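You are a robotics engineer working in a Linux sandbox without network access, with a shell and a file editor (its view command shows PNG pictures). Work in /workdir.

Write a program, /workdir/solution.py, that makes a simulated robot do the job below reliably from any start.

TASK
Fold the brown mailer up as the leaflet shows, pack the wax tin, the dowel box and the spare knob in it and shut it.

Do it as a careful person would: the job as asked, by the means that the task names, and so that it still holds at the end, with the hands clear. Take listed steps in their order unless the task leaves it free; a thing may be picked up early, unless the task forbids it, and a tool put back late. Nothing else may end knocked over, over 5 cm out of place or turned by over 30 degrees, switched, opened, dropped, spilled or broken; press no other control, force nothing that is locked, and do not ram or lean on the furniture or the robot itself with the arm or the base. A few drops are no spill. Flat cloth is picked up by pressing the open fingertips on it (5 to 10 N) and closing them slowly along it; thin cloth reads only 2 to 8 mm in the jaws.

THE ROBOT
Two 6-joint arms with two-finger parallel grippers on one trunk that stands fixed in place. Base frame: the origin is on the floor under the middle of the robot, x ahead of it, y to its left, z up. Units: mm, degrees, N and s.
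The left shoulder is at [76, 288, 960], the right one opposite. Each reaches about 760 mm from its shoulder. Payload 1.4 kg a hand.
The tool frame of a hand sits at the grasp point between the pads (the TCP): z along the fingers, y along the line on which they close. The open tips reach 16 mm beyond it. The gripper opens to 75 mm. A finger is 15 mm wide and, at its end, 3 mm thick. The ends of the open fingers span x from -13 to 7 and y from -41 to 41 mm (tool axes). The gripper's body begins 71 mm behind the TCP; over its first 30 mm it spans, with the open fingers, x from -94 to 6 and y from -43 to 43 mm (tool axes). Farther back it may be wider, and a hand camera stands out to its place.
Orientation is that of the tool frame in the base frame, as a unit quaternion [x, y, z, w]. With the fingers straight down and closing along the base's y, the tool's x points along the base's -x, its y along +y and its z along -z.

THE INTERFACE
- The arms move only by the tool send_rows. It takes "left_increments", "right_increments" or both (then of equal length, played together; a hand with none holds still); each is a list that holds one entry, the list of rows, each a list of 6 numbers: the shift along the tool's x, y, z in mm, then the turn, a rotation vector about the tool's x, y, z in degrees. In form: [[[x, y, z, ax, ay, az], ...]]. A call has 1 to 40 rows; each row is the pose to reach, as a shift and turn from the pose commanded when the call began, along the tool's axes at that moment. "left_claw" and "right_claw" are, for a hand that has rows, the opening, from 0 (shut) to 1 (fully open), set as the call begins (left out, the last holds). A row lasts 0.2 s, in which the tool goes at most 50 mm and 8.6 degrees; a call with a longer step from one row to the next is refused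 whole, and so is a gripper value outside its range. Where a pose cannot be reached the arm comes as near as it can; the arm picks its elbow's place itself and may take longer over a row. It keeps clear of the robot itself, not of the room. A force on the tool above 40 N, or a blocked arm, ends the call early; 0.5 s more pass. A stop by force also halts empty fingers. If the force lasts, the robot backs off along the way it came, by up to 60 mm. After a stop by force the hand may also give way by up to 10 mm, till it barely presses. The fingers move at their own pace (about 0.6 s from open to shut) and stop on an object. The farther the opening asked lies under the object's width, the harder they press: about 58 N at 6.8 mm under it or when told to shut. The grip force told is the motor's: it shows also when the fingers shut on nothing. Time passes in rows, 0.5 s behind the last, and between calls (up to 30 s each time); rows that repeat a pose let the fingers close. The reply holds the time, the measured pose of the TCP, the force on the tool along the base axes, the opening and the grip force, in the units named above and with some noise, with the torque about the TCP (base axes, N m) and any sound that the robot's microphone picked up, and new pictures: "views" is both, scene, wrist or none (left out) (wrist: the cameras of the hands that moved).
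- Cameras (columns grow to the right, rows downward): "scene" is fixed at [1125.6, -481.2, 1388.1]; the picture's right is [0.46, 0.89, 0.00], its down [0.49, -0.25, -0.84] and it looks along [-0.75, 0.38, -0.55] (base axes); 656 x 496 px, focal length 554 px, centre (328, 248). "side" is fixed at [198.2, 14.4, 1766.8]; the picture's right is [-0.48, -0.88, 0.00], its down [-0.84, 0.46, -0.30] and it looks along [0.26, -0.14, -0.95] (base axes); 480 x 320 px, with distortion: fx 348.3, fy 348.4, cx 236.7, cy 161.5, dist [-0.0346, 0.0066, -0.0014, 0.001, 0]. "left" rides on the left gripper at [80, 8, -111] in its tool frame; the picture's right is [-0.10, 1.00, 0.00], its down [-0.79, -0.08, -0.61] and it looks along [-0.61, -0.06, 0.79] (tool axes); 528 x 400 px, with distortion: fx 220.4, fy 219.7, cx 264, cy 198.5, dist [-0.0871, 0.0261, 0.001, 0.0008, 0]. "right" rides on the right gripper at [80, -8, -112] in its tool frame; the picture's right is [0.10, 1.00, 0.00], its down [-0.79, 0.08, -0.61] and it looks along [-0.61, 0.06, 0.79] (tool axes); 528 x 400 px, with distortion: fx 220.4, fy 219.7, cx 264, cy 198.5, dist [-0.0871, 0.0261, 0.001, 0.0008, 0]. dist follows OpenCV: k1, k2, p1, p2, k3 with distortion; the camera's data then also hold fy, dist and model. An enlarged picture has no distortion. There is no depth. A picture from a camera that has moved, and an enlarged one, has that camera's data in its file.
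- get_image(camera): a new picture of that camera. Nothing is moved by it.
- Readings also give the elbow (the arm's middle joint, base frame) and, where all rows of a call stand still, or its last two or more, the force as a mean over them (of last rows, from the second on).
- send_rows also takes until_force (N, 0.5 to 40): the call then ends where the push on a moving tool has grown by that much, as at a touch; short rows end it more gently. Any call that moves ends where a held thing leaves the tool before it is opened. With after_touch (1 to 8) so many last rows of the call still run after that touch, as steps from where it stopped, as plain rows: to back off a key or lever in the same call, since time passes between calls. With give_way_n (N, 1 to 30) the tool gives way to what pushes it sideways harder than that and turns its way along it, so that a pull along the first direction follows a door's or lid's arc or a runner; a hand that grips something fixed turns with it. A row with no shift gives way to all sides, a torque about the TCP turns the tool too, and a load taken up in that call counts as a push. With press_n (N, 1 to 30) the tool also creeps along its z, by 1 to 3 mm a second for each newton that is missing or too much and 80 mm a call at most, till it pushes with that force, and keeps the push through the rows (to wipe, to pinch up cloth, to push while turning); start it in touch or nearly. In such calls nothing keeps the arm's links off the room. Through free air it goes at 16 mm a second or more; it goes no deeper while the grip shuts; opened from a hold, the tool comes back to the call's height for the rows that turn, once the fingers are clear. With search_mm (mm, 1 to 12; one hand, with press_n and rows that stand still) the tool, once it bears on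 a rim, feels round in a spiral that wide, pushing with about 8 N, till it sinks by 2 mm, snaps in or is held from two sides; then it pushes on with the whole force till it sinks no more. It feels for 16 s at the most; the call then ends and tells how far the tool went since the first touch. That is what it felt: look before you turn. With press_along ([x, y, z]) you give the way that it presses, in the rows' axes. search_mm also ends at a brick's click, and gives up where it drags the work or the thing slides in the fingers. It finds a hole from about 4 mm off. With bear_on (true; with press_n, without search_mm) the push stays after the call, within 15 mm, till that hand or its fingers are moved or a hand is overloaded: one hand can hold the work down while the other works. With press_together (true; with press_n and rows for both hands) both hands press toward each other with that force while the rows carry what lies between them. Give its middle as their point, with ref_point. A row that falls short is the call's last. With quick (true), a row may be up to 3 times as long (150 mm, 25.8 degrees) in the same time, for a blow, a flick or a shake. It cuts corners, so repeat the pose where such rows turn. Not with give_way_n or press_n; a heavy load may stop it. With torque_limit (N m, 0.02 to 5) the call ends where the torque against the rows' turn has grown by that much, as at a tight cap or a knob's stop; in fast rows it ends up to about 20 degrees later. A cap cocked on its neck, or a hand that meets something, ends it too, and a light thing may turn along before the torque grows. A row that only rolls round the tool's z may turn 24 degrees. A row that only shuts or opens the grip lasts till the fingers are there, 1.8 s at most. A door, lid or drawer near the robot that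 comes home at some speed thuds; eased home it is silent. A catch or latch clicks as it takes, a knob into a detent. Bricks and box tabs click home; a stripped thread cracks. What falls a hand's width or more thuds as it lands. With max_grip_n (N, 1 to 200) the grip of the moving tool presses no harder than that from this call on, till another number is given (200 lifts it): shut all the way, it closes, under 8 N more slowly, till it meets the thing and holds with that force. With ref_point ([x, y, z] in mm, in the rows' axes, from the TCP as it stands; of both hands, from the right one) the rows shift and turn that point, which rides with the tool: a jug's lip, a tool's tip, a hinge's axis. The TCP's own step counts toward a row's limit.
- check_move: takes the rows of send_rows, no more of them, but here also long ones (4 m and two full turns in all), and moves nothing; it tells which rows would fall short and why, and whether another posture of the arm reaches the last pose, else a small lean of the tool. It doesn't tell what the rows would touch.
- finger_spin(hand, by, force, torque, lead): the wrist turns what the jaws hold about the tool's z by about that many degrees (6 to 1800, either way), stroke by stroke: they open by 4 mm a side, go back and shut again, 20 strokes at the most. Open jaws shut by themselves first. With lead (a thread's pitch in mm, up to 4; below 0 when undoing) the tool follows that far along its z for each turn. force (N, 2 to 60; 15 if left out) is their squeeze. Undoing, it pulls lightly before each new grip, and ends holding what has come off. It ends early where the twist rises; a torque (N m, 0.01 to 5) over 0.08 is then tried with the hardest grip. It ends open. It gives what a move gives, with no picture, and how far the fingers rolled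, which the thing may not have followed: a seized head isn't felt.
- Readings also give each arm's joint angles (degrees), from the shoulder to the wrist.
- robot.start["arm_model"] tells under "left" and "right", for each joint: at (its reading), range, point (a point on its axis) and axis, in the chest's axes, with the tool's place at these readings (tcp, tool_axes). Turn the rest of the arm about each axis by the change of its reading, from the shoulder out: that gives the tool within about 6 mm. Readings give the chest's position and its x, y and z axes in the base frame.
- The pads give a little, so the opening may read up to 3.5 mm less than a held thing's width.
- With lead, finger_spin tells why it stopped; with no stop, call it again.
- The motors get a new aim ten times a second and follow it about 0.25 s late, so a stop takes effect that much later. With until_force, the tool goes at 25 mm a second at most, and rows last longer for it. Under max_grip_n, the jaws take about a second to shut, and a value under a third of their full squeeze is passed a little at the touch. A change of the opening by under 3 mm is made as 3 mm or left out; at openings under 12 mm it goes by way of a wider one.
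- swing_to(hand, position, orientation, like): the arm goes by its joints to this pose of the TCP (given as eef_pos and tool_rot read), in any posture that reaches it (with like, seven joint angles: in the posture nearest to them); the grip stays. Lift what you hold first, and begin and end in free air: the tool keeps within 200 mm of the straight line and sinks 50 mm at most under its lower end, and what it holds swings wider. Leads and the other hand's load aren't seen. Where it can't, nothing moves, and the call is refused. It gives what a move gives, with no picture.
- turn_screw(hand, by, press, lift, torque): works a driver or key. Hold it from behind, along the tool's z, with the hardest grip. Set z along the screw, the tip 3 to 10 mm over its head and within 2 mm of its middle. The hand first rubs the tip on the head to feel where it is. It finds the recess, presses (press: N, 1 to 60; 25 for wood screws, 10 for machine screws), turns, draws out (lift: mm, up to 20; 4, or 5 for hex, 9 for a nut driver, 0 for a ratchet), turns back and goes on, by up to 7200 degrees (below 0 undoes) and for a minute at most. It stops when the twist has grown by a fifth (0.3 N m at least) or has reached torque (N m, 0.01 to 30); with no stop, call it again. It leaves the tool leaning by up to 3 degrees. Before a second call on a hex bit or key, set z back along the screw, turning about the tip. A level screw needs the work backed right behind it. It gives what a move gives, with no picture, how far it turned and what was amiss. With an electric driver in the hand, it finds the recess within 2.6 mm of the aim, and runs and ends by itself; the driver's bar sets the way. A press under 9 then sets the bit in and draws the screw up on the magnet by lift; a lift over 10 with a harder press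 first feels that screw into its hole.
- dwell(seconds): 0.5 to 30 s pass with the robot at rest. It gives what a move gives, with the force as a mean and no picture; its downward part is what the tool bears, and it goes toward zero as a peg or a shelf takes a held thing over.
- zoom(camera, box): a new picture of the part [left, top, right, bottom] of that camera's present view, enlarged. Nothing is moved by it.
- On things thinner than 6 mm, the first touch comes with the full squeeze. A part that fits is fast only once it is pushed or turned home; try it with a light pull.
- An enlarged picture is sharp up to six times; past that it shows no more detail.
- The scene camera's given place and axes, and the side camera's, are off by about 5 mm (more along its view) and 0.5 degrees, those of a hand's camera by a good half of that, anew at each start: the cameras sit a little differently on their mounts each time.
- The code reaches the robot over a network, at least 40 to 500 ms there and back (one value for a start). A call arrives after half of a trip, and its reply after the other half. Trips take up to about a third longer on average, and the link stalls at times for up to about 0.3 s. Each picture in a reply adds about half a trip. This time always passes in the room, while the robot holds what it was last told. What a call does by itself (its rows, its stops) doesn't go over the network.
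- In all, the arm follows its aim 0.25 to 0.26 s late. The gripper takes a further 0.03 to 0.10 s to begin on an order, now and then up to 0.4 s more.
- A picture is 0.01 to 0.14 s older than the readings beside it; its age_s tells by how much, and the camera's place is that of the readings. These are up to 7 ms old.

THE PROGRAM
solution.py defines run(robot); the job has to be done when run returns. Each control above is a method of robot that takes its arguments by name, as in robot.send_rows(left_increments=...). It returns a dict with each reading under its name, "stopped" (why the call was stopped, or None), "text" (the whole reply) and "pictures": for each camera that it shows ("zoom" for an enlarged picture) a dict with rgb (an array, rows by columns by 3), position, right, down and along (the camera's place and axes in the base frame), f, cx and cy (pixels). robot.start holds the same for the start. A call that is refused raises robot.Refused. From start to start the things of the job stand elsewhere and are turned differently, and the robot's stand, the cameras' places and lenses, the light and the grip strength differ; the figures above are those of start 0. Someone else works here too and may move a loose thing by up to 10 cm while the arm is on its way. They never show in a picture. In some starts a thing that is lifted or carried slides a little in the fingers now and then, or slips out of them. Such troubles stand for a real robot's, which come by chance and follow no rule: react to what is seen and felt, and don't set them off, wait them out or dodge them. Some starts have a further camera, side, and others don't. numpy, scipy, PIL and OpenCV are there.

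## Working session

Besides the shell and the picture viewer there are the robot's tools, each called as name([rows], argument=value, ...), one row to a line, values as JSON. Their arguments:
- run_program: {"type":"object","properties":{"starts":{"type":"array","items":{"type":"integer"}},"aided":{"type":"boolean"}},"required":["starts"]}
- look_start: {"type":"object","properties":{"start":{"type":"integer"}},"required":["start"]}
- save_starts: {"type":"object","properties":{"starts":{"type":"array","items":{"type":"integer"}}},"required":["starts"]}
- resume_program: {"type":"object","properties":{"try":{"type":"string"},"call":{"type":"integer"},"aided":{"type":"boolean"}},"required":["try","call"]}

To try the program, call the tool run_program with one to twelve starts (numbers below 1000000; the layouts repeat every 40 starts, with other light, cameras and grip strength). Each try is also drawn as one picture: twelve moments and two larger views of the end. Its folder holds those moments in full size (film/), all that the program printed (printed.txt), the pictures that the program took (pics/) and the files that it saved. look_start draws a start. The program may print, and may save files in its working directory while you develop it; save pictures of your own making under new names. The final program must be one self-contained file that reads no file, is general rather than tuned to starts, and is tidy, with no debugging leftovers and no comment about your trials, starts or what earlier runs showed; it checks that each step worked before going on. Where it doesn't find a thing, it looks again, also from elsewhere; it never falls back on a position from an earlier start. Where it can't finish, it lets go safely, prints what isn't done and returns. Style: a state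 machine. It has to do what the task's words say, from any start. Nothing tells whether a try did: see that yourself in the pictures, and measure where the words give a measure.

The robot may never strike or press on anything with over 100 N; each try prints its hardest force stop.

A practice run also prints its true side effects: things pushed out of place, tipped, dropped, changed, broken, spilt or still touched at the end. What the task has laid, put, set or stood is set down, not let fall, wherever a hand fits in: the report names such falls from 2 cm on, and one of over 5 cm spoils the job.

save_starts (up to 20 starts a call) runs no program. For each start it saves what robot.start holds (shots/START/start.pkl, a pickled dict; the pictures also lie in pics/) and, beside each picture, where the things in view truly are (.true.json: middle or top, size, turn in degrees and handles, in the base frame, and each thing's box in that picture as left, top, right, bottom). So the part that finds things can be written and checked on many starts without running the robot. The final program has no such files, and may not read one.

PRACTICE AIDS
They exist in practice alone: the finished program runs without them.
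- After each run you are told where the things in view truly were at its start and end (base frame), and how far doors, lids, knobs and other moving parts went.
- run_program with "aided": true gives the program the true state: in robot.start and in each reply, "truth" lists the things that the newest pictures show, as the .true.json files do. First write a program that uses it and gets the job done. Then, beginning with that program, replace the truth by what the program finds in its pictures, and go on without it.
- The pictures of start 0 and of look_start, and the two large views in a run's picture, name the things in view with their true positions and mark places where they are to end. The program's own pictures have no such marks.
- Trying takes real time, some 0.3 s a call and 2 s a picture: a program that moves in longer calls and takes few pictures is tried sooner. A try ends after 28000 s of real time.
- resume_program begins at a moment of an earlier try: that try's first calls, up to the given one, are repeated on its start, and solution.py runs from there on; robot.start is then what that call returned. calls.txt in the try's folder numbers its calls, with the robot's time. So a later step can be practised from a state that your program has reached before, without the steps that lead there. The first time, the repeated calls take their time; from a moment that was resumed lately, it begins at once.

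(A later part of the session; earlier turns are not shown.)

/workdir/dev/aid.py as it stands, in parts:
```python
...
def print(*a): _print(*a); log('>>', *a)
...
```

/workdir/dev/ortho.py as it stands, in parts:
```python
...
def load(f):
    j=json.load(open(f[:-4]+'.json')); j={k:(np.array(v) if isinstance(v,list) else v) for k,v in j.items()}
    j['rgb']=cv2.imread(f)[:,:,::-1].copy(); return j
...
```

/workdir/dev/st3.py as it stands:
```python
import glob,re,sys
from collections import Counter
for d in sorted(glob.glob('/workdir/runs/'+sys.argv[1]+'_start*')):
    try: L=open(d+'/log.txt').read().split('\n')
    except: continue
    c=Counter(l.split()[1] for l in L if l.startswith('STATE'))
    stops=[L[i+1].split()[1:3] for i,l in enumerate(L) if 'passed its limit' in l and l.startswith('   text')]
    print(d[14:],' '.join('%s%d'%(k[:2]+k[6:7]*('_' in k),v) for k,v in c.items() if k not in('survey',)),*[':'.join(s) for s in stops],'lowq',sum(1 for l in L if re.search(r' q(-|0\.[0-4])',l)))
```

```bash
cd /workdir; cat src/40_job.py
```

```text
# ------------------------------------------------------------------ the job

MIDDLE = vec(390, 20, 770)  # of the room in which the mailer is worked on
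FOLDING = Place(385, 0, -90)  # where the mailer stands from the ears on, with its front toward the robot
PLEASING = .35  # the least agreement between the mailer and the pictures


class Stuck(Exception):
    """The job cannot go on."""


def lookout(hand, variant=0):
    """From where a hand's camera looks at the mailer."""
    camera, lean, distance = ((118, 28, 465), (152, 24, 440), (97, 34, 410))[variant]
    return viewpoint(MIDDLE, distance, leaning(camera * OUTWARD[hand], lean))


def astray(box, goal, distance, turn):
    return np.linalg.norm(box.origin - goal.origin) > distance or abs(wrap(box.yaw - goal.yaw)) > turn


class Job:
    """The state machine. A state that finds its goal met names the next one; else it works, looks and stays."""

    def __init__(self, robot):
        self.rig = Rig(robot)
        self.eyes, self.mailer = Eyes(self.rig), Mailer()
        self.edge = None  # the x of the table's near edge
        self.leaflet = np.zeros((0, 3))
        self.fixes = []  # what the pictures of the flat blank tell of the cameras
        self.sights, self.table_sights = [], []  # the newest pictures of the mailer, and of the table
        self.things, self.packed = {}, []  # the things on the table, and the names of those in the mailer
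        self.fallen = {}  # where to look for the things that have slipped, which may lie on any side
        self.unsure = {}  # the creases that have been worked on since the last look, and the range of each
        self.taken = None  # the name and the grasp of the thing that is carried, and where it was taken
        self.clicks = Counter()  # how many tabs have been heard to go in on each hand's side
        self.shunned = []  # the spots of the blank at which the last slide failed
        self.tries = Counter()

    def run(self):
        state = self.survey
        try:
            while state:
                try:
                    state = state()
                except (Trouble, self.rig.robot.Refused) as trouble:
                    print(f'In "{state.__name__}": {trouble}.')
                    self.recover()
            print('The mailer is folded, packed and shut.')
        except Stuck as stuck:
            self.free_hands()
            print(f'Could not {stuck}. Not done: {", ".join(self.undone())}.')

    def undone(self):
        folding = [] if all(map(self.rolled, HANDS)) else ['folding the mailer']
        return folding + [f'packing the {name}' for name in BERTHS if name not in self.packed] + ['shutting the lid']

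    def attempt(self, what, tries, creases=()):
        """Counts a try at something. The creases that it moves are given with their lowest, likely and highest angle."""
        self.tries[what] += 1
        if self.tries[what] > tries:
            raise Stuck(what)
        self.unsure.update(creases)
        return self.tries[what]

    # ---- looking

    def glance(self, hands, reach=35):
        """Follows the mailer in new pictures, from these hands as they are and from the fixed cameras."""
        mailer = copy.deepcopy(self.mailer)
        for crease, (_, likely, _) in self.unsure.items():
            mailer[crease] = likely
        points = np.r_[mailer.points(), self.mailer.points()]
        self.sights = [self.eyes.take_close(camera, points) for camera in (*hands, *self.eyes.stands)]
        return self.accept(mailer, reach)

    def peek(self, hands):
        """A glance in the middle of a step, when the mailer cannot have gone far."""
        box = self.mailer.box
        if not self.glance(hands, 20) or astray(self.mailer.box, box, 25, 12):
            raise Trouble('the mailer is not where it was')

    def accept(self, mailer, reach):
        spans = {crease: (low, high) for crease, (low, _, high) in self.unsure.items()}
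        if track(mailer, self.sights, reach, spans) < PLEASING:
            return False
        self.mailer, self.unsure = mailer, {}
        self.note_obstacles()
        return True

    def look(self, reach=35):
        """Takes the hands away and finds the mailer, from elsewhere and on the whole table if need be."""
        self.rig.swing_apart({hand: lookout(hand) for hand in HANDS})
        if self.glance(HANDS, reach):
            return
        for variant in range(3):
            self.rig.swing_apart({hand: lookout(hand, variant) for hand in HANDS})
            self.sights = [self.eyes.take(camera) for camera in (*HANDS, *self.eyes.stands)]
            mailer = copy.deepcopy(self.mailer)
            for crease, angles in self.unsure.items():
                mailer[crease] = angles[(1, 0, 2)[variant]]
            find_anywhere(mailer, self.sights, SLACK)
            if self.accept(mailer, 30):
                return
        raise Stuck('find the mailer')

    def missing(self):
        return [name for name in BERTHS if name not in self.packed and name not in self.things]

    def look_for_things(self):
        """Finds the things that aren't packed yet, looking from further places until all are seen."""
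        for name in self.fallen.keys() & self.missing():
            self.look_for_fallen(name)
        sights = []
        for x, y, lean in ((400, 340, 16), (600, 300, 24), (420, 120, 18), (420, 500, 22)):
            if not self.missing():
                break
            self.rig.swing_apart({hand: viewpoint(vec(x, y * OUTWARD[hand], TABLE), 410, leaning(
                165 * OUTWARD[hand], lean)) for hand in HANDS})
            sights += [self.eyes.take(camera) for camera in (*HANDS, *(() if sights else self.eyes.stands))]
            self.things.update({name: thing for name in self.missing() if (thing := find_thing(name, sights))})
            self.table_sights = sights
        if self.missing():
            raise Stuck(f'find the {self.missing()[0]}')
        self.note_obstacles()

    def look_for_fallen(self, name):
        """Looks down on where the thing has slipped and then round about, and once more from right above it."""
        for shift in (0, 190 * Y, -190 * Y, 190 * X, -190 * X):
            thing = self.look_down(name, self.fallen[name] + shift)
            if thing:
                self.things[name] = self.look_down(name, thing.origin) or thing
                self.fallen[name] = thing.origin
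                break
        else:
            del self.fallen[name]
        self.look()

    def look_down(self, name, at):
        rig, box, hand = self.rig, self.mailer.box, hand_for(at)
        at = vec(*at[:2], TABLE)
        aim = overhead(rig, hand, at)
        if aim is None:
            return None
        rig.park(OTHER[hand])
        rig.swing(hand, aim, OPEN, hold=2)
        packed = [Thing(*box.at(*BERTHS[other])[:2], box.yaw + 90, SIZES[other]) for other in self.packed]
        sight = self.eyes.take_close(hand, at + grid((-110, 110), (-110, 110), [0]))
        return find_fallen(name, sight, at, box, [*self.things.values(), *packed])

    def note_obstacles(self, but=None):
        self.rig.obstacles = np.concatenate(
            [self.mailer.points(), self.leaflet] + [thing.rim() for name, thing in self.things.items() if name != but])

    # ---- getting out of trouble

    def free_hands(self):
        """Puts a carried thing back, opens the jaws and draws the hands away, the working one first."""
        rig = self.rig
        steps = [self.put_back] if self.taken else []
        steps += [partial(self.release, hand) for hand in sorted(HANDS, key=lambda hand: hand not in rig.busy)]
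        for step in steps + [lambda: rig.swing_apart({hand: lookout(hand) for hand in HANDS})]:
            with suppress(Trouble, rig.robot.Refused):
                step()

    def put_back(self):
        rig, (name, grasp, at) = self.rig, self.taken
        try:
            if rig.holds(grasp.hand):
                rig.swing(grasp.hand, over(at, grasp, LOW))
                set_down(rig, at, grasp)
        finally:
            self.fallen[name], self.taken = rig.here(grasp.hand).at, None

    def release(self, hand):
        rig = self.rig
        rig.loads.pop(hand, None)
        rig.goal[hand] = rig.here(hand)
        if rig.goal[hand].at[2] < TABLE + 230:
            rig.grip(hand, min(OPEN, rig.width(hand) + 18), hold=2)
            rig.shift(hand, 25 * Z - 55 * rig.goal[hand].axes[:, 2])

    def recover(self):
        while True:
            self.attempt('keep the arms from being stopped', 20)
            self.free_hands()
            with suppress(Trouble, self.rig.robot.Refused):
                return self.look(60) if self.edge else None

    # ---- getting ready

    def survey(self):
        """Finds the flat blank with cameras that are not yet calibrated."""
        turn, self.edge = self.attempt('find the blank', 5), None
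        if turn == 1:
            sights = [self.eyes.develop(camera, picture) for camera, picture in self.rig.robot.start['pictures'].items()]
        else:
            self.rig.swing_apart({hand: lookout(hand, turn % 3) for hand in HANDS})
            sights = [self.eyes.take(camera) for camera in (*HANDS, *self.eyes.stands)]
        stands = [sight for sight in sights if sight.camera not in HANDS]
        find_anywhere(self.mailer, sights if turn > 2 else stands, ROUGH_SLACK if turn > 2 else STAND_DOUBT[18:])
        fixes = [self.eyes.fix(self.mailer, sight, 9 * (sight.camera in HANDS)) for sight in sights]
        self.leaflet = find_leaflet(sights)
        self.sights = [sight for sight, fix in zip(sights, fixes) if fix]
        self.fixes = [fix for fix in fixes if fix]
        return self.calibrate if len(self.fixes) > 1 else self.survey

    def calibrate(self):
        """Looks at the blank from many postures of each arm, which tells where the hands truly are."""
        rig, eyes, fixes = self.rig, self.eyes, self.fixes
        self.attempt('calibrate the arms', 3)
        eyes.adjust(self.mailer, fixes)
        self.note_obstacles()

        def add(camera):
            sight = eyes.take(camera)
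            fix = eyes.fix(self.mailer, sight, 9 if sum(fix.mount.camera == camera for fix in fixes) < 3 else 3)
            if fix:
                fixes.append(fix)
                self.sights.append(sight)
                eyes.adjust(self.mailer, fixes)

        for hand in HANDS:
            rig.park(OTHER[hand])
            for aim in tour(rig, hand, self.mailer.box.at(*HUB)) + [lookout(hand)]:
                rig.swing(hand, aim, OPEN, hold=2)
                add(hand)
        rig.swing_apart({hand: lookout(hand) for hand in HANDS})
        for camera in (*HANDS, *eyes.stands):
            add(camera)
        good = Counter(fix.mount.camera for fix, miss in zip(fixes, eyes.adjust(self.mailer, fixes)) if miss < 6)
        if min(good[hand] for hand in HANDS) < 12 or sum(good.values()) < .85 * len(fixes):
            return self.survey
        eyes.stands = [camera for camera in eyes.stands if good[camera]]
        self.edge, self.leaflet = find_edge(self.sights), find_leaflet(self.sights[-12:])
        return self.clear

    def prying_place(self):
        """Where the blank lies while its long walls are raised, with its front away from the robot."""
        farther = max(0, self.edge - 290)
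        return Place(410 + farther, 110 + farther, 100)

    def out_of_the_way(self, at, name):
        """By how much a thing at this point clears the room that the blank and the hands need."""
        hubs = [place.at(*HUB) for place in between(self.mailer.box, self.prying_place(), HUB)]
        hubs += [vec(turning_x(self.edge), hub[1], TABLE) for hub in hubs] + [vec(380, 150, TABLE)]
        return min(cdist([at], hubs).min() - 250 - SIZES[name][1] / 2, abs(at[1]) - 405)

    def clear(self):
        """Sets the three things aside, where the blank does not sweep them and they can be taken later."""
        self.look_for_things()
        for name, thing in self.things.items():
            self.note_obstacles(but=name)
            if self.out_of_the_way(thing.origin, name) < 0 or self.packing_grasp(name, thing)[1] < 12:
                self.attempt(f'set the {name} aside', 8)
                self.set_aside(name)
                return self.clear
        self.look()
        return self.align

    # ---- moving the things

    def packing_grasp(self, name, thing):
        return best_grasp(self.rig, thing, [lean_inside(BERTHS[name][1])])

    def fetch(self, name, choose):
        """Looks at the thing from close by, and picks it up with the grasp that choose gives for it."""
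        rig = self.rig
        self.note_obstacles(but=name)
        thing = self.things.pop(name)
        for _ in range(3):
            grasp, ease = choose(thing)
            if ease < 3:
                raise Trouble(f'no hand gets at the {name}')
            rig.swing(OTHER[grasp.hand], lookout(OTHER[grasp.hand]))
            rig.swing(grasp.hand, before(thing.origin, grasp), OPEN)
            rig.go(grasp.hand, close_view(thing.origin, grasp), hold=2)
            seen = thing if name in self.fallen else find_thing(name, [self.eyes.take(grasp.hand)], thing.origin)
            if seen is None:
                raise Trouble(f'the {name} is not where it was')
            if np.linalg.norm(seen.origin - thing.origin) < 12 and abs(seen.turn_from(thing)) < 10:
                grasp = grasp._replace(camera=grasp.camera + seen.turn_from(thing))
                self.taken = name, grasp, seen.origin
                pick_up(rig, seen.origin, grasp)
                return grasp, seen
            thing = seen
        raise Trouble(f'the {name} does not stay put')

    def free_spot(self, name, hand):
        """A place on the bare table, out of the way and apart from the other things."""
        others = [thing.origin for thing in self.things.values()] + [vec(0, 0, 0)]
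        rim = np.c_[rings(25, 60), np.zeros(24)]

        def merit(at):
            bare = np.max([sample(bare_table(sight), sight.project(at + rim)) for sight in self.table_sights], 0)
            return (min(self.out_of_the_way(at, name), 15) + min(cdist([at], others).min() - 112, 0)
                    - 100 * (bare < .5).mean() - np.linalg.norm(at[:2] - (400, 430 * OUTWARD[hand])) / 15)

        xs = np.arange(max(330, self.edge + 70), 560, 20)
        return max(grid(xs, OUTWARD[hand] * np.arange(415, 500, 15), [TABLE]), key=merit)

    def set_aside(self, name):
        rig, thing = self.rig, self.things[name]
        choose = partial(best_grasp, rig, leans=(22, 10, 0, 30, 38, 45, -12, -24), endwise=True)
        if np.linalg.norm(to_shoulder(rig, thing.origin)) > 590 and choose(thing)[1] < 6:
            rig.swing_apart({hand: lookout(hand) for hand in HANDS})
            return draw_nearer(rig, self.things.pop(name))
        grasp, thing = self.fetch(name, choose)
        spot = self.free_spot(name, grasp.hand)
        turned = lambda camera: Thing(*spot[:2], thing.yaw + camera - grasp.camera, thing.size)

        def merit(camera):
            later = self.packing_grasp(name, turned(camera))[1] if thing.oblong else np.inf
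            return min(ease(rig, spot, grasp._replace(camera=camera)), later) - abs(wrap(camera - grasp.camera)) / 60

        camera = max(np.arange(45, 230, 15) * OUTWARD[grasp.hand], key=merit)
        rig.swing(grasp.hand, over(spot, grasp._replace(camera=camera), LOW))
        set_down(rig, spot, grasp._replace(camera=camera))
        self.taken = None
        if name in self.fallen:
            self.fallen[name] = spot
        else:
            self.things[name] = turned(camera)

    # ---- folding

    def align(self):
        """Slides and turns the flat blank to where its front wall can be lifted."""
        box, goal = self.mailer.box, self.prying_place()
        if not astray(box, goal, 25, 7) and reaches_front(self.rig, LEFT, box):
            return self.raise_front
        self.attempt('turn the blank', 20)
        spots, self.shunned = [spot for spot in SPOTS if spot not in self.shunned], []
        places, touches = plan_drag(self.rig, slides(box, goal, self.edge, self.leaflet), self.edge, spots)
        self.shunned = [spot for spot, _ in touches.values()]
        drag(self.rig, places, touches)
        self.mailer.box = places[-1]
        self.look(70)
        if not astray(self.mailer.box, places[-1], 50, 20):
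            self.shunned = []
        return self.align

    def raise_front(self):
        """Gives the flat front wall its first bend, and then folds it up."""
        box, front = self.mailer.box, self.mailer[FRONT]
        if front > 45:
            return self.raise_back
        if (astray(box, self.prying_place(), 85, 18) or box.at(*HUB)[0] < self.edge + 25
                or not reaches_front(self.rig, LEFT, box)):
            return self.align
        if front < 14:
            turn = self.attempt('lift the front wall', 14, {FRONT: (0, 12, 50)})
            pry_front(self.rig, LEFT, box, 14 if turn % 2 else 17)
        else:
            self.attempt('raise the front wall', 8, {FRONT: (0, 62 if front > 22 else 28, 100)})
            push_front_up(self.rig, LEFT, box)
        self.look()
        return self.raise_front

    def raise_back(self):
        """Folds the back wall and, in the same grip, turns the mailer most of the way round."""
        if self.mailer[BACK] > 45:
            return self.turn
        rig, box = self.rig, self.mailer.box
        self.attempt('raise the back wall', 3, {FRONT: (10, 42, 100), BACK: (0, 75, 100)})
        depth = take_front(rig, LEFT, box, TIP_X, self.mailer[FRONT])
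        self.mailer.box = box = carry(rig, LEFT, box, Place(max(420, self.edge + 120), 110, 100))
        fold_back(rig, LEFT, box, depth)
        self.mailer.box = carry(rig, LEFT, box, Place(max(365, self.edge + 70), 170, -105))
        let_go(rig, LEFT, OPEN)
        self.look()
        return self.raise_back

    def turn(self):
        """Brings the mailer to the middle, with its front toward the robot."""
        if not astray(self.mailer.box, FOLDING, 25, 8):
            return self.square_front
        self.bring_back()
        return self.turn

    def bring_back(self, to=FOLDING):
        box, front = self.mailer.box, self.mailer[FRONT]
        self.attempt('bring the mailer to the middle', 9, {FRONT: (front - 25, front, 100)})
        hand = LEFT if box.origin[1] > -30 else RIGHT
        take_front(self.rig, hand, box, side_of(box, hand) * PRY_X, front)
        self.mailer.box = carry(self.rig, hand, box, to)
        let_go(self.rig, hand, OPEN)
        self.look()

    def square_front(self):
        if self.mailer[FRONT] > 82:
            return self.ears
        box = self.mailer.box
        self.attempt('fold the front wall upright', 3, {FRONT: (20, 88, 110)})
        pin_side(self.rig, RIGHT, box)
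        crease_front(self.rig, LEFT, box, self.mailer[FRONT])
        lift_off(self.rig, RIGHT)
        self.look()
        return self.square_front

    def ears(self):
        rig, box = self.rig, self.mailer.box
        for hand in HANDS:
            side = side_of(box, hand)
            ears = [(end, (ear, side)) for end, ear in ((1, BACK_EAR), (-1, FRONT_EAR)) if self.mailer[ear, side] < 80]
            if ears:
                self.attempt(f'fold the {hand} ears', 3,
                             {FRONT: (60, 88, 100), **{ear: (-20, 91, 130) for _, ear in ears}})
                depth = hold_front(rig, OTHER[hand], box, self.mailer[FRONT])
                rig.go(OTHER[hand], holding(box, OTHER[hand], depth, 80))
                for end, _ in ears:
                    fold_ear(rig, hand, box, end, self.mailer[BACK] if end > 0 else 80)
                rig.go(OTHER[hand], holding(box, OTHER[hand], depth, 91))
                let_go(rig, OTHER[hand], 40)
                self.look()
                return self.ears
        return self.sides

    def clamp_ears(self, hand):
        """Has the other hand clamp its ears while this one keeps the back wall upright, as the roll needs it."""
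        rig, box, helper = self.rig, self.mailer.box, OTHER[hand]
        flat = self.mailer[OUTER, side_of(box, hand)] < 30
        self.attempt('hold the back wall upright', 8, {BACK: (68, 88.5, 95)})
        if flat:
            hold_back_upright(rig, hand, box, self.mailer[BACK])
        else:
            take_tuck(rig, hand, box, self.tilt(), -1)
        rig.swing(helper, on_side(box, helper), 44, hold=2)
        self.peek([helper])
        box = self.mailer.box
        hold_side(rig, helper, box)
        self.unsure[BACK] = (76, 88.5, 95)
        if flat:
            let_go(rig, hand, 40)
        else:
            leave_tuck(rig, hand, box)
        rig.swing(hand, lookout(hand), hold=2)
        self.peek([hand])
        if not -4 < self.tilt() < 1.3:
            raise Trouble('the back wall is not held upright')

    def rolled(self, hand):
        """Whether the side wall stands by itself and its tabs were heard to go in, or it has withstood three tries."""
        return self.mailer[OUTER, side_of(self.mailer.box, hand)] > 82 and (
            self.clicks[hand] > 0 or self.tries[f'roll the {hand} side wall in'] > 2)

    def sides(self):
        """Rolls the side walls in, till their tabs have clicked and they stand by themselves."""
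        rig, box = self.rig, self.mailer.box
        for hand in (RIGHT, LEFT):
            side, what = side_of(box, hand), f'roll the {hand} side wall in'
            if self.rolled(hand):
                self.mailer[TOP, side], self.mailer[INNER, side] = 87, 92
                continue
            if self.rolled(OTHER[hand]):
                hold_side(rig, OTHER[hand], box)
            else:
                self.clamp_ears(hand)
            self.attempt(what, 5, {(OUTER, side): (0, 89.5, 95), (INNER, side): (-90, 92, 100),
                                   FRONT: (75, 89, 93), BACK: (65, 88, 93)})
            clicks = rig.clicks
            try:
                (raise_side if self.mailer[OUTER, side] < 30 else raise_side_again)(rig, hand, self.mailer.box)
                self.mailer[TOP, side] = 87
                latch_side(rig, hand, self.mailer.box)
                let_go(rig, OTHER[hand])
            finally:
                self.clicks[hand] += rig.clicks - clicks
            self.look()
            return self.sides
        return self.pack

    # ---- packing and shutting

    def pack(self):
        """Puts the things in one by one. One that has slipped on its way may lie in the mailer or against it."""
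        name = next((name for name in BERTHS if name not in self.packed), None)
        if name is None:
            return self.wings
        self.look_for_things()
        self.attempt(f'pack the {name}', 14)
        self.note_obstacles(but=name)
        box, thing = self.mailer.box, self.things[name]
        if beyond_walls(box, thing) < 0:
            self.stow(name)
        elif beyond_walls(box, thing) < 55:
            del self.things[name]
            self.bring_back(Place(*FOLDING.at(-75 * np.sign(box.local(thing.origin)[0]), 0)[:2], FOLDING.yaw))
        elif beyond_walls(FOLDING, thing) < 55 or self.packing_grasp(name, thing)[1] < 6:
            self.set_aside(name)
        elif astray(box, FOLDING, 35, 12):
            self.bring_back()
        else:
            self.put_in(name)
        return self.pack

    def put_in(self, name):
        """Carries the thing low till it is beside the mailer, and then over the wall to its berth."""
        rig, (x, y) = self.rig, BERTHS[name]
        grasp, _ = self.fetch(name, partial(self.packing_grasp, name))
        box, hand = self.mailer.box, grasp.hand
        side = side_of(box, hand)
        rig.swing(hand, over(box.at(side * 200, y), grasp._replace(camera=box.yaw - 90), LOW))
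        self.peek([OTHER[hand]])
        box = self.mailer.box
        grasp = grasp._replace(camera=box.yaw - 90)
        set_down(rig, box.at(x, y, 1.6), grasp, [over(box.at(side * 160, y), grasp, OVER_WALLS)])
        self.taken = None
        self.look()
        box = self.mailer.box
        thing = find_thing(name, self.sights, box.at(x, y), 60)
        if thing and beyond_walls(box, thing) < -10:
            self.packed.append(name)
        else:
            self.fallen[name] = box.at(x, y)

    def stow(self, name):
        """Brings a thing that has fallen into the mailer to its berth, clear of the flaps and the other things."""
        box, thing = self.mailer.box, self.things.pop(name)
        turn, self.fallen[name] = self.attempt(f'stow the {name}', 6), box.at(*BERTHS[name])
        if turn < 4 and np.linalg.norm(thing.origin - self.fallen[name]) > 17:
            slide_inside(self.rig, box, thing, BERTHS[name])
        else:
            if turn < 6:
                reseat(self.rig, box, thing, BERTHS[name])
            self.packed.append(name)
        self.look()

    def tilt(self):
        """How far the lid is on its way from upright to shut."""
        return self.mailer[BACK] + self.mailer[LID] - 90

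    def wings(self):
        rig, box = self.rig, self.mailer.box
        if astray(box, FOLDING, 25, 6):
            self.bring_back()
            return self.wings
        for hand in (RIGHT, LEFT):
            wing = WING, side_of(box, hand)
            if self.mailer[wing] < 88:
                self.attempt(f'fold the {hand} wing', 3, {LID: (-25, 0, 25), wing: (0, 95, 130)})
                take_tuck(rig, OTHER[hand], box, self.tilt())
                fold_wing(rig, hand, box)
                leave_tuck(rig, OTHER[hand], box)
                self.look()
                return self.wings
        return self.tuck

    def tuck(self):
        if self.mailer[TUCK] > 50:
            return self.shut
        box = self.mailer.box
        self.attempt('fold the tuck flap', 3, {LID: (-35, -5, 25), TUCK: (-10, 66, 110)})
        take_tuck(self.rig, RIGHT, box, self.tilt())
        crease_tuck(self.rig, RIGHT, box)
        self.look()
        return self.tuck

    def shut(self):
        if self.tilt() > 85 and self.mailer[TUCK] > 80:
            return None
        if self.tilt() < 20 and astray(self.mailer.box, FOLDING, 22, 8):
            self.bring_back()
            return self.shut
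        self.attempt('shut the lid', 4, {LID: (-20, 90, 92), TUCK: (40, 89, 125)})
        if self.tilt() > 66:
            press_lid(self.rig, RIGHT, self.mailer.box)
        else:
            tuck_in(self.rig, RIGHT, self.mailer.box, self.tilt(), self.mailer[TUCK])
        self.look()
        return self.shut


def run(robot):
    Job(robot).run()
```

```bash
cd /workdir; head -80 runs/093_start76/log.txt | cut -c1-220; cat dev/l.sh dev/mk.sh; cat dev/exp.py | head -40
```

```text
STATE calibrate 0..82 t131 real111
cal edge 170.0 Counter({'right': 20, 'left': 20, 'scene': 2, 'side': 2}) miss [2.  3.4 4.1]
  thing spare knob 4 508,-321,0 [-3.2  0. ] 
  thing wax tin 4 355,250,0 [-1.8  0.5] 
  thing dowel box 4 388,-311,306 [-3.2  0.8] yaw-0
  . 91 fetch.go r w75 e[ 0 -1  0] F[0 0 0] 
  thing spare knob 1 507,-321,0 [-4.  0.] 
  . 93 pick_up.go r w75 e[0 0 1] F[0 0 1] 
  . 94 pick_up.grip r w33 e[0 0 1] F[0 1 2] 
  . 95 pick_up.go r w33 e[ 0 -2 -2] F[ 1  1 -1] 
  . 97 set_down.go r w33 e[ 0 -1  1] F[-2 -1  6] 
  . 98 set_down.grip r w42 e[ 1 -1  0] F[-1  0 -1] 
  . 99 set_down.go r w42 e[ 1  0 -1] F[-1  0 -1] 
STATE clear 82..99 t166 real143
  . 102 fetch.go l w75 e[ 0 -1 -2] F[0 0 1] 
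  thing wax tin 1 353,250,0 [-4.2  0.5] 
  . 104 pick_up.go l w75 e[ 1  0 -1] F[-1  0  0] 
  . 105 pick_up.grip l w51 e[ 1  0 -1] F[ 0  0 -1] 
  . 106 pick_up.go l w51 e[-1  0 -1] F[ 0  1 -2] 
   text 107 stopped in row 5 (left hand): the held thing left the tool; the commanded pose is now the measured one
STATE clear 99..107 t182 real156
>> In "clear": a move was stopped (stopped in row 5 (left hand): the held thing left the tool; the commanded pose is now the measured one).
  . 108 release.grip l w58 e[0 0 0] F[ 1  1 -1] 
  . 109 release.shift l w58 e[-2  0 -1] F[ 0  0 -1] 
LOOK 1 n119 t193 q0.80 271,-24,-108.9 offset[-3.5  1.2  0.1] d[0. 0. 0.] (0s)
  fallen wax tin 122 [388.4 443.8] 351,309,-90 53x53 loc[-341.1  -32. ] [ 1.4 -2. ] z750 yaw-91 tilt0
  fallen wax tin 125 [350.9 309.3] 349,312,0 53x52 loc[-343.4  -34.4] [-0.1  1. ] z750 yaw-91 tilt0
LOOK 2 n131 t208 q0.79 271,-24,-108.9 d[ 0.4  0.1 -0. ] (0s)
  . 134 fetch.go r w75 e[-2  0  2] F[0 0 0] 
  thing dowel box 1 387,-310,305 [-0.5  1.3] yaw-2
  . 136 pick_up.go r w75 e[-2  0  1] F[-1  0  0] 
  . 137 pick_up.grip r w59 e[-1 -1  0] F[-2  0  0] 
  . 138 pick_up.go r w59 e[-1  0 -1] F[ 0  1 -1] 
  . 140 set_down.go r w59 e[ 0 -2  1] F[-3  1  1] 
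  . 141 set_down.grip r w68 e[ 0 -1  1] F[ 0  0 -1] 
  . 142 set_down.go r w68 e[-1 -1 -1] F[0 0 0] 
STATE clear 119..142 t228 real197
  . 145 fetch.go l w75 e[-1  0  0] F[-1  0  1] 
  . 146 pick_up.go l w75 e[0 0 1] F[0 1 1] 
  . 147 pick_up.grip l w51 e[0 1 0] F[-1  0  0] 
  . 148 pick_up.go l w51 e[-1  0 -3] F[-1  0 -1] 
  . 150 set_down.go l w51 e[-1  2  1] F[-2  1  7] 
  . 151 set_down.grip l w60 e[-2  1  0] F[ 0 -1  0] 
  . 152 set_down.go l w60 e[-1  1 -1] F[ 0  0 -2] 
STATE clear 142..152 t248 real213
  fallen wax tin 155 [390. 445.] 392,446,-90 53x53 loc[-483.9  -38.6] [4.  0.3] z750 yaw-91 tilt0
  fallen wax tin 158 [391.5 446.5] 391,448,0 53x52 loc[-484.6  -39.4] [3.5 1.3] z750 yaw-91 tilt0
LOOK 3 n164 t262 q0.78 271,-24,-109.0 d[ 0.1  0.1 -0.1] (0s)
LOOK 4 n170 t266 q0.78 270,-24,-109.0 d[-0.2  0.1 -0.1] (0s)
STATE clear 152..170 t266 real229
  . 171 drag.press_down r w0 e[-1  1  0] F[-3  0  0] 
  . 172 drag.press_down r w0 e[ 0  2 -2] F[ 2  2 11] 
  . 173 drag.press_down l w0 e[ 1 -1  1] F[ 0 -1  0] 
  . 174 drag.press_down l w0 e[-2  2 -2] F[0 0 2] 
  . 175 drag.move r w0 e[ 6  0 -1] F[2 0 8] l w0 e[11 -2 -2] F[ 3 -1  4] 
  . 176 drag.move r w0 e[ 0 -3 -1] F[ 0  0 -1] l w0 e[0 1 0] F[ 0  0 -2] 
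LOOK 5 n182 t290 q-0.82 234,5,-146.7 d[ 39.8  44.2 -30.7] (0s)
LOOK 6 n188 t294 q0.78 194,-39,-116.5 d[-0.4 -0.3 -0.6] (0s)
STATE align 170..188 t294 real266
  . 189 drag.press_down r w0 e[1 2 0] F[-1 -1  0] 
  . 190 drag.press_down r w0 e[1 1 0] F[0 0 8] 
  . 191 drag.press_down l w0 e[-3  0  2] F[-1  1 -1] 
  . 192 drag.press_down l w0 e[ 3 -4 -3] F[-1  1  0] 
  . 193 drag.move r w0 e[ 8  2 -1] F[-1  0  9] l w0 e[17 -4 -2] F[0 0 5] 
  . 194 drag.move r w0 e[ 1  0 -1] F[ 1  0 -1] l w0 e[ 0  0 -1] F[0 0 0] 
LOOK 7 n200 t319 q0.74 265,17,-117.0 d[ 0.6  0.4 -0.1] rfe~-5 (0s)
STATE align 188..200 t319 real300
  . 201 drag.press_down l w0 e[ 0 -1 -1] F[1 0 0] 
  . 202 drag.press_down l w0 e[-2  2 -1] F[ 2 -1  0] 
  . 203 drag.press_down r w0 e[ 2 -1  0] F[-2 -2  1] 
  . 204 drag.press_down r w0 e[ 0  1 -2] F[-1 -1  8] 
  . 205 drag.move l w0 e[ 9 -3 -2] F[ 4 -1  3] r w0 e[11  1 -1] F[ 2 -1  9] 
  . 206 drag.move l w0 e[ 0  1 -1] F[-1  0 -1] r w0 e[ 0 -2 -2] F[ 1 -1 -1] 
LOOK 8 n212 t342 q-0.73 262,33,-136.7 d[ 38.7  31.8 -14.8] (0s)
LOOK 9 n218 t346 q0.80 224,1,-122.5 d[ 0.5  0.  -0.6] rwt~-3 (0s)
STATE align 200..218 t346 real343
  . 219 drag.press_down r w0 e[ 2 -1  1] F[-1 -1  1] 
  . 220 drag.press_down r w0 e[ 1  1 -1] F[-1 -1  9] 
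  . 221 drag.press_down l w0 e[-2  2  2] F[0 0 0] 
  . 222 drag.press_down l w0 e[ 2 -2 -3] F[-2  1  5] 
# usage: l.sh N [all]  - the log of the N newest runs
for d in $(ls -d /workdir/runs/* | sort -V | tail -${1:-1}); do echo "## $(basename $d)"; if [ -z "$2" ]; then grep -v '^  \.' $d/log.txt; else cat $d/log.txt; fi | cut -c1-210; done
cd /workdir; (cat src/*.py dev/aid.py dev/exp.py; echo "run=guard(run)") > solution.py; mkdir -p dev/old; cp dev/exp.py dev/old/exp_$(ls -d runs/* | sort -V | tail -1 | cut -c6-8)_next.py
def run(robot):
    Dev.override = False
    begin(robot).run()
```

```bash
cd /workdir; cat dev/aid.py; python dev/st3.py '09[23]'
```

```text
# ================= dev overlay
import sys, pickle, os, time
np.set_printoptions(precision=1, suppress=True, linewidth=220)
LOG = open('log.txt', 'w')
_print = print
def log(*a): _print(*a, file=LOG, flush=True)
def print(*a): _print(*a); log('>>', *a)
NAMES={FRONT:'front wall',BACK:'back wall',LID:'lid',TUCK:'tuck flap'}
for _n,_s in (('right',1),('left',-1)):
    for _k,_v in ((FRONT_EAR,'front ear'),(BACK_EAR,'back ear'),(WING,'lid wing'),(OUTER,'outer wall'),(TOP,'wall top'),(INNER,'inner wall')): NAMES[_k,_s]=_n+' '+_v
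SH={k:''.join(w[0] for w in v.split()) if ' ' in v else v for k,v in NAMES.items()}
class Dev:
    fine = 1.5; chunk = 4; focus = lambda job: job.mailer.points(); n = 0; truth = {}; said = {}; film = ''; verbose = True; job = None; t0 = time.time(); looks = 0; pics = []; override = True; stop = None; offset = None; shown = {}
_call, _play = Rig.call, Rig.play
Rig.force = lambda s, hand: vec(*s.reading[hand + '_force'])
def take(r):
    for t in r.get('truth') or []: Dev.truth[t['name'].replace('brown mailer ', '')] = dict(t, n=Dev.n)
def call(s, control, **k):
    r = _call(s, control, **k); Dev.n += 1; take(r)
    if control == 'send_rows':
        x = [l[:110] for l in r['text'].split('\n') if l and not l.startswith(('left_', 'right_', 'chest', 'clock', 'left joints', 'right joints', 'stops so', 'stopped'))]
        if x or r['stopped']: log('   text', Dev.n, (r['stopped'] or '')[:150], *x)
    return r
def changes():
    m = Dev.truth.get('brown mailer'); out = '%d,%d,%d' % (*m['centre'][:2], m['yaw']) if m else ''
    for k, n in NAMES.items():
        t = Dev.truth.get(n)
        if t and abs(t['now']-Dev.said.get(n, 0)) > Dev.fine: out += ' %s=%.1f' % (SH[k], t['now']); Dev.said[n] = t['now']
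    return out
def shoot(s):
    for c in Dev.film.split():
        take = Dev.job.eyes.develop; Dev.job.eyes.develop = lambda c, p: cv2.imwrite('f%d_%s.jpg' % (Dev.n, c), p['rgb'][..., ::-1])
        try: Dev.job.eyes.take_close(c, Dev.focus(Dev.job))
        finally: del Dev.job.eyes.develop
def play(s, rows, o):
    f = sys._getframe(1); last = ''; all_rows = rows
    while f.f_code.co_name in ('move', 'go', 'grip', 'insist', 'shift', 'swing', 'swing_apart', 'park', 'press_down', 'lift_off', 'back_off', 'let_go', 'take_front'): last = f.f_code.co_name; f = f.f_back
    tag = '%s.%s' % (f.f_code.co_name[:10], last)
    if Dev.film and len(rows) > Dev.chunk and last not in ('swing', 'park', 'swing_apart') and o.get('max_grip_n') is None:
        for k in range(0, len(rows), Dev.chunk):
            _play(s, rows[k:k + Dev.chunk], o)
            if k + Dev.chunk < len(rows):
                shoot(s); log('  .', Dev.n, ' ', *['%s w%.0f %s F%s' % (h[0], s.width(h), Dev.job.mailer.box.local(s.here(h, s.goal[h].point).at).round().astype(int), s.force(h).round().astype(int)) for h in rows[0]], changes())
        rows = []; hands = [h for h in HANDS if h + '_increments' in o]
    else: hands = list(rows[0])
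    try: rows and _play(s, rows, o)
    finally:
        for h in hands: dump('moves', (Dev.n, tag, h, s.joints(h), s.read_pose(h), s.sent[h], s.goal[h].force, [r[h] for r in all_rows[-6:]], s.force(h), h in s.adrift))
        if last not in ('swing', 'park', 'swing_apart'):
            shoot(s)
            log('  .', Dev.n, tag, *['%s w%.0f e%s F%s' % (h[0], s.width(h), (s.here(h, s.goal[h].point).at-s.goal[h].at).round().astype(int), s.force(h).round().astype(int)) for h in hands], changes() if Dev.film else '')
Rig.call, Rig.play = call, play
def pack_sight(s):
    return dict(camera=s.camera, picture={k: (cv2.imencode('.png', v)[1] if k == 'rgb' else v) for k, v in s.picture.items()}, tint=s.table_tint, pose=s.first, mount=tuple(s.mount))
_develop = Eyes.develop
def develop(self, camera, picture):
    s = _develop(self, camera, picture); s.picture = picture; s.first = (s.position, s.axes); s.n = Dev.n
    if not Dev.job.edge: dump('cal', dict(sight=pack_sight(s), truth=Dev.truth))
    return s
Eyes.develop = develop
def dump(name, x):
    with open(name + '.pkl', 'ab') as f: pickle.dump(x, f)
_accept = Job.accept
def accept(job, mailer, reach):
    before, unsure, t0 = mailer.state.copy(), dict(job.unsure), time.time(); global track
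    _track = track; got = []
    def tr(*a): got.append(_track(*a)); return got[0]
    track = tr
    try: ok = _accept(job, mailer, reach)
    finally: track = _track
    first = min(s.n for s in job.sights); Dev.looks += 1
    fresh = {n: t for n, t in Dev.truth.items() if t['n'] >= first}
    dump('looks', dict(k=Dev.looks, n=Dev.n, before=before, unsure=unsure, reach=reach, after=mailer.state.copy(), truth=Dev.truth, fresh=list(fresh), sights=[pack_sight(s) for s in job.sights], offset=Dev.offset))
    out = 'LOOK %d n%d t%d q%.2f %.0f,%.0f,%.1f' % (Dev.looks, Dev.n, job.rig.reading['clock'], got[0], *mailer.state[:3])
    if 'brown mailer' in fresh:
        t = fresh['brown mailer']; true = vec(*t['centre'][:2], t['yaw']); d = mailer.state[:3] - true; d[2] = wrap(d[2])
        if Dev.offset is None and ok: Dev.offset = d.copy(); out += ' offset%s' % d
        d = d - (Dev.offset if Dev.offset is not None else 0); out += ' d%s' % d
        if Dev.override and (np.abs(d).max() > 7 or not ok) and not t.get('tilt'): mailer.state[:3] -= d; out += ' POSE!'
    for k, n in NAMES.items():
        if n in fresh:
            now = fresh[n]['now']; e = mailer[k] - now
            if abs(e) > 4 or abs(now - Dev.shown.get(k, 0)) > 3: out += ' %s=%.0f%+.0f' % (SH[k], now, e); Dev.shown[k] = now
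            if Dev.override and (abs(e) > 9 or not ok): mailer[k] = now; out += '!'
        elif k in unsure or abs(mailer[k] - Dev.shown.get(k, 0)) > 3: out += ' %s~%.0f' % (SH[k], mailer[k]); Dev.shown[k] = mailer[k]
    if Dev.override and 'brown mailer' in fresh and not fresh['brown mailer'].get('tilt'): job.mailer, job.unsure, ok = mailer, {}, True; job.note_obstacles()
    log(out, '(%.0fs)' % (time.time() - t0)); return ok
Job.accept = accept
_find_thing = find_thing
def find_thing(name, sights, *a):
    p = _find_thing(name, sights, *a); t = Dev.truth.get(name)
    dump('things', dict(name=name, args=a, truth=t, sights=[pack_sight(s) for s in sights]))
    log('  thing', name, len(sights), p and '%.0f,%.0f,%.0f' % (*p.origin[:2], p.yaw), *([p.origin[:2] - t['centre'][:2] - (Dev.offset[:2] if Dev.offset is not None else 0), 'yaw%.0f' % wrap(p.yaw - t['yaw']) if name == DOWELS else ''] if p and t else [t and t['centre']])); return p
find_thing.__name__ = 'find_thing'
_find_fallen = find_fallen
def find_fallen(name, sight, near, box, others):
    p = _find_fallen(name, sight, near, box, others); t = Dev.truth.get(name)
    dump('fallen', dict(name=name, near=near, box=(*box.origin[:2], box.yaw), others=[(*o.origin[:2], o.yaw, o.size) for o in others], truth=t, sight=pack_sight(sight)))
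    log('  fallen', name, Dev.n, near[:2], p and '%.0f,%.0f,%.0f %.0fx%.0f loc%s' % (*p.origin[:2], p.yaw, *p.size, Dev.job.mailer.box.local(p.origin)[:2]), *([p.origin[:2] - t['centre'][:2] - (Dev.offset[:2] if Dev.offset is not None else 0), 'z%.0f yaw%.0f tilt%s' % (t['centre'][2], t['yaw'], t.get('tilt'))] if p and t else [t and t['centre']])); return p
def inject(slips):
    """slips: name -> list of (x, dy, height) in the mailer's frame, x on the hand's side"""
    global set_down
    _set_down = set_down
    def g(rig, at, grasp, way=()):
        name = way and Dev.job.taken[0]
        if way and slips.get(name):
            x, dy, h = slips[name].pop(0); box = Dev.job.mailer.box; side = side_of(box, grasp.hand)
            rig.go(grasp.hand, *way, over(box.at(side * x, BERTHS[name][1] + dy), grasp, h), hold=1)
            log('INJECT', name, x); rig.loads.clear(); rig.grip(grasp.hand, 70); raise Trouble('injected slip')
        return _set_down(rig, at, grasp, way)
    set_down = g
STATES = 'survey calibrate clear align pry raise_front raise_back turn square_front ears sides pack wings tuck shut'.split()
def snapshot(job):
    r = job.rig
    return dict(sent=r.sent, goal={h: tuple(g) for h, g in r.goal.items()}, reading={k: v for k, v in r.reading.items() if k not in ('pictures', 'text', 'truth')}, errors=job.eyes.errors, tints=job.eyes.tints, state=job.mailer.state, edge=job.edge, leaflet=job.leaflet, things={n: (*p.origin[:2], p.yaw, p.size) for n, p in job.things.items()}, fallen=job.fallen, stands=job.eyes.stands, packed=job.packed, clicks=job.clicks, unsure=job.unsure, tries=job.tries, dev=(Dev.truth, Dev.offset, Dev.looks, Dev.shown))
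def wrap_state(name):
    f = getattr(Job, name)
    def g(job):
        if Dev.stop and name in Dev.stop.split(): dump('state', (Dev.n, name, snapshot(job))); raise Stuck('go on (dev stop at %s %d)' % (name, Dev.n))
        if getattr(Dev, 'last', None) != Dev.n: dump('state', (Dev.n, name, snapshot(job))); Dev.last = Dev.n
        n = Dev.n
        try: return f(job)
        finally:
            if Dev.n > n: log('STATE %s %d..%d t%d real%d' % (name, n, Dev.n, job.rig.reading['clock'], time.time() - Dev.t0))
            if name == 'calibrate' and job.edge:
                m = job.eyes.adjust(job.mailer, job.fixes); log('cal edge', job.edge, Counter(f.mount.camera for f in job.fixes), 'miss', np.percentile(m, (50, 90, 100)))
    g.__name__ = name; setattr(Job, name, g)
for _n in STATES:
    if hasattr(Job, _n): wrap_state(_n)
def begin(robot):
    take(robot.start); Dev.job = Job(robot); return Dev.job
def resume(robot, run, n):
    with open(f'/workdir/runs/{run}/state.pkl', 'rb') as f:
        while True:
            k, name, x = pickle.load(f)
            if k == n: break
    first = pickle.load(open(f'/workdir/runs/{run}/start.pkl', 'rb')); now = dict(robot.start); robot.start.update(first); Dev.n = n
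    pickle.dump(first, open('start.pkl', 'wb'))
    job = Dev.job = Job(robot); r = job.rig; r.reading = x['reading']; r.sent, r.goal = x['sent'], {h: Aim(*g) for h, g in x['goal'].items()}
    for c, e in x['errors'].items(): job.eyes.errors[c][:] = e
    job.eyes.tints, job.mailer.state, job.edge, job.packed, job.unsure, job.tries = x['tints'], x['state'], x['edge'], x['packed'], x['unsure'], x['tries']
    job.clicks = x.get('clicks', Counter(x.get('clicked', ()))); r.adrift = set(); job.leaflet = x['leaflet']; job.things = {k: Thing(*(*p, SIZES[k])[:4]) for k, p in x['things'].items()}; job.fallen = x.get('fallen', {}); job.eyes.stands = x.get('stands', job.eyes.stands); Dev.truth, Dev.offset, Dev.looks, Dev.shown = x['dev']; job.note_obstacles()
    job.survey = getattr(job, name); return job
def guard(f):
    def g(robot):
        if robot.start.get('clock', 1) == 0: pickle.dump(dict(robot.start), open('start.pkl', 'wb'))
        try: f(robot)
        except Exception as e:
            import traceback; log(''.join('%s:%d ' % (t.name, t.lineno) for t in traceback.extract_tb(e.__traceback__)), repr(e))
        log('END n%d t%d real%d' % (Dev.n, Dev.job.rig.reading['clock'], time.time() - Dev.t0))
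    return g
def filmed(name, film='side', chunk=40):
    f = globals()[name]
    def g(*a, **k):
        old = Dev.film, Dev.chunk; Dev.film, Dev.chunk = film if film in Dev.job.eyes.stands or ' ' in film else 'scene', chunk
        try: return f(*a, **k)
        finally: Dev.film, Dev.chunk = old
    globals()[name] = g
092_start70 ca1 cl4 al3 lowq 0
092_start74 ca1 cl4 al1 raf3 rab1 tu1 sq_1 ea2 si3 pa3 wi3 tu1 sh1 316:latch_side.go lowq 0
092_start76 ca1 cl4 al20 lowq 20
092_start77 ca1 cl4 al6 raf5 rab1 tu1 sq_1 ea2 si4 pa4 wi2 tu1 sh1 lowq 0
092_start78 ca1 cl4 al2 raf6 rab1 tu1 sq_1 ea2 si2 pa3 wi3 tu1 sh1 188:pry_front.go lowq 0
092_start79 ca1 cl4 al3 raf5 rab1 tu1 sq_1 ea2 si2 pa3 wi2 tu1 sh2 188:pry_front.go lowq 0
092_start80 ca1 cl4 al2 raf3 rab1 tu1 sq_1 ea2 si3 pa3 wi3 tu1 sh1 lowq 0
093_start43 ca1 cl3 al4 raf3 rab1 tu1 sq_1 ea2 si2 pa3 wi3 tu1 sh1 340:latch_side.go lowq 0
093_start49 ca1 cl3 al6 raf6 rab1 tu1 sq_1 ea2 si3 pa3 wi3 tu1 sh1 411:latch_side.go lowq 0
093_start62 ca1 cl4 al4 raf5 rab1 tu1 sq_1 ea2 si2 pa3 wi3 tu1 sh1 214:pry_front.go lowq 0
093_start70 ca1 cl5 al3 raf4 rab1 tu1 sq_1 ea2 si2 pa3 wi3 tu1 sh1 398:latch_side.go lowq 0
093_start75 ca1 cl4 al4 raf4 rab1 tu1 sq_1 ea2 si2 pa4 wi2 tu1 sh1 lowq 0
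093_start76 ca1 cl5 al13 raf4 rab1 tu1 sq_1 ea2 si2 pa3 wi3 tu1 sh1 400:push_front.go 544:latch_side.go lowq 4
```

```bash
cd /workdir; grep -n -E 'LOOK|drag.move' runs/093_start76/log.txt | sed -n 5,50p | cut -c1-200; python - <<'E'
import pickle
f=open('/workdir/runs/093_start76/looks.pkl','rb')
for i in range(22):
    x=pickle.load(f); t=x['truth'].get('brown mailer'); print(x['k'], x['before'][:3].round(), t['centre'][:2], t['yaw'], t.get('n'))
E
```

```text
55:  . 175 drag.move r w0 e[ 6  0 -1] F[2 0 8] l w0 e[11 -2 -2] F[ 3 -1  4] 
56:  . 176 drag.move r w0 e[ 0 -3 -1] F[ 0  0 -1] l w0 e[0 1 0] F[ 0  0 -2] 
57:LOOK 5 n182 t290 q-0.82 234,5,-146.7 d[ 39.8  44.2 -30.7] (0s)
58:LOOK 6 n188 t294 q0.78 194,-39,-116.5 d[-0.4 -0.3 -0.6] (0s)
64:  . 193 drag.move r w0 e[ 8  2 -1] F[-1  0  9] l w0 e[17 -4 -2] F[0 0 5] 
65:  . 194 drag.move r w0 e[ 1  0 -1] F[ 1  0 -1] l w0 e[ 0  0 -1] F[0 0 0] 
66:LOOK 7 n200 t319 q0.74 265,17,-117.0 d[ 0.6  0.4 -0.1] rfe~-5 (0s)
72:  . 205 drag.move l w0 e[ 9 -3 -2] F[ 4 -1  3] r w0 e[11  1 -1] F[ 2 -1  9] 
73:  . 206 drag.move l w0 e[ 0  1 -1] F[-1  0 -1] r w0 e[ 0 -2 -2] F[ 1 -1 -1] 
74:LOOK 8 n212 t342 q-0.73 262,33,-136.7 d[ 38.7  31.8 -14.8] (0s)
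75:LOOK 9 n218 t346 q0.80 224,1,-122.5 d[ 0.5  0.  -0.6] rwt~-3 (0s)
81:  . 223 drag.move r w0 e[ 8  3 -1] F[0 0 8] l w0 e[13 -3 -2] F[1 0 7] 
82:  . 224 drag.move r w0 e[-2 -2 -2] F[0 1 0] l w0 e[-1  1 -1] F[0 0 0] 
83:LOOK 10 n230 t372 q0.80 298,51,-127.6 d[0.5 0.7 0.3] rwt=0-2 (0s)
89:  . 235 drag.move l w0 e[ 6 -3 -1] F[-1  0  7] r w0 e[ 7 -1  0] F[ 1  0 15] 
90:  . 236 drag.move l w0 e[ 0  0 -3] F[-1  0 -1] r w0 e[ 0 -1 -1] F[ 0  0 -1] 
91:LOOK 11 n242 t396 q0.79 300,118,178.9 d[ 1.5 -0.5 -0.2] rfe=0-2 (0s)
97:  . 247 drag.move l w0 e[12 -4 -2] F[3 0 3] r w0 e[ 7 -2 -1] F[2 0 8] 
98:  . 248 drag.move l w0 e[ 0 -1 -3] F[ 0  0 -1] r w0 e[ 2 -1 -1] F[-1 -1 -1] 
99:LOOK 12 n254 t418 q-0.60 291,115,153.4 d[ 44.8  -0.9 -13.7] (0s)
100:LOOK 13 n260 t421 q0.75 247,116,167.0 d[ 0.8 -0.5 -0.1] (0s)
106:  . 265 drag.move l w0 e[17 -5 -1] F[ 4 -2 11] r w0 e[11  8  0] F[3 1 7] 
107:  . 266 drag.move l w0 e[-1  1 -1] F[ 0  0 -1] r w0 e[ 0 -1 -1] F[ 0  1 -1] 
108:LOOK 14 n272 t446 q0.82 342,125,163.7 d[ 1.5  0.3 -0.3] (0s)
114:  . 277 drag.move l w0 e[ 0 -1 -3] F[1 0 4] r w0 e[ 11 -10   0] F[ 8 -1  0] 
115:  . 278 drag.move l w0 e[-2  0 -2] F[0 0 0] r w0 e[ 0 -1 -2] F[ 0  0 -1] 
116:LOOK 15 n284 t470 q-0.74 306,42,130.5 d[ 41.1 -21.1 -25.6] (0s)
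117:LOOK 16 n290 t474 q0.78 265,63,155.3 d[ 0.9  0.  -0.8] (0s)
123:  . 295 drag.move l w0 e[21 -4 -2] F[ 3 -2  9] r w0 e[ 9  5 -1] F[2 2 8] 
124:  . 296 drag.move l w0 e[1 2 0] F[ 1  0 -2] r w0 e[ 0 -1 -3] F[ 0  1 -1] 
125:LOOK 17 n302 t498 q0.83 349,99,154.1 d[1.5 0.2 0. ] (0s)
131:  . 307 drag.move l w0 e[15 -4 -2] F[ 2 -1  8] r w0 e[ 6 -1 -1] F[3 0 4] 
132:  . 308 drag.move l w0 e[-1  1  0] F[0 0 0] r w0 e[ 0 -1 -1] F[3 1 0] 
133:LOOK 18 n314 t522 q0.87 409,96,119.2 d[0.9 0.5 0.1] (0s)
139:  . 319 drag.move l w0 e[10 -3 -3] F[0 1 0] r w0 e[-3 -5 -1] F[ 2  0 14] 
140:  . 320 drag.move l w0 e[-1 -1 -1] F[ 2  0 -1] r w0 e[ 0 -1 -2] F[ 0 -1 -1] 
141:LOOK 19 n326 t544 q0.79 380,90,111.8 d[ 1.3  0.4 -0.3] (0s)
147:  . 331 drag.move l w0 e[ 7 -3 -2] F[1 0 0] r w0 e[-5  1 -2] F[-4 -2  5] 
148:  . 332 drag.move l w0 e[0 1 0] F[1 1 0] r w0 e[-1  0 -1] F[ 0  0 -1] 
149:LOOK 20 n338 t563 q0.76 371,92,110.7 d[ 0.6  0.2 -0.4] (0s)
155:  . 343 drag.move l w0 e[18 -5 -2] F[2 0 7] r w0 e[11  6 -2] F[-2  0  7] 
156:  . 344 drag.move l w0 e[-1  0 -2] F[-1  0  0] r w0 e[ 0  0 -2] F[0 0 0] 
157:LOOK 21 n350 t583 q0.79 402,107,105.2 d[0.9 0.3 0.2] tf~-3 (0s)
169:LOOK 22 n366 t610 q0.65 399,106,105.3 d[ 2.2  0.3 -0.8] fw~12 (1s)
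182:LOOK 23 n383 t640 q0.63 380,100,104.9 d[ 1.3 -0.3 -0.1] fw~17 (1s)
191:LOOK 24 n396 t666 q0.70 357,92,104.3 d[ 0.8 -0.5  0.2] fw=36-4 (1s)
1 [ 271.  -25. -109.] [274.0, -25.0] -109.0 119
2 [ 271.  -24. -109.] [274.0, -25.0] -109.0 131
3 [ 271.  -24. -109.] [274.0, -25.0] -109.0 164
4 [ 271.  -24. -109.] [274.0, -25.0] -109.0 170
5 [ 324.   77. -167.] [198.0, -40.0] -116.0 182
6 [ 194.  -39. -117.] [198.0, -40.0] -116.0 188
7 [ 283.   31. -124.] [268.0, 15.0] -117.0 200
8 [ 339.   94. -172.] [227.0, 0.0] -122.0 212
9 [ 224.    1. -123.] [227.0, 0.0] -122.0 218
10 [ 302.   56. -130.] [301.0, 49.0] -128.0 230
11 [343. 125. 160.] [302.0, 117.0] 179.0 242
12 [366. 124. 118.] [250.0, 115.0] 167.0 254
13 [247. 115. 167.] [250.0, 115.0] 167.0 260
14 [335. 127. 163.] [344.0, 123.0] 164.0 272
15 [371. 105.  94.] [268.0, 62.0] 156.0 284
16 [265.  63. 155.] [268.0, 62.0] 156.0 290
17 [349.  94. 152.] [351.0, 98.0] 154.0 302
18 [371. 106.  95.] [412.0, 94.0] 119.0 314
19 [410. 108.  98.] [382.0, 88.0] 112.0 326
20 [410. 109.  99.] [374.0, 91.0] 111.0 338
21 [410. 109.  99.] [405.0, 105.0] 105.0 350
22 [402. 107. 105.] [400.0, 104.0] 106.0 366
```

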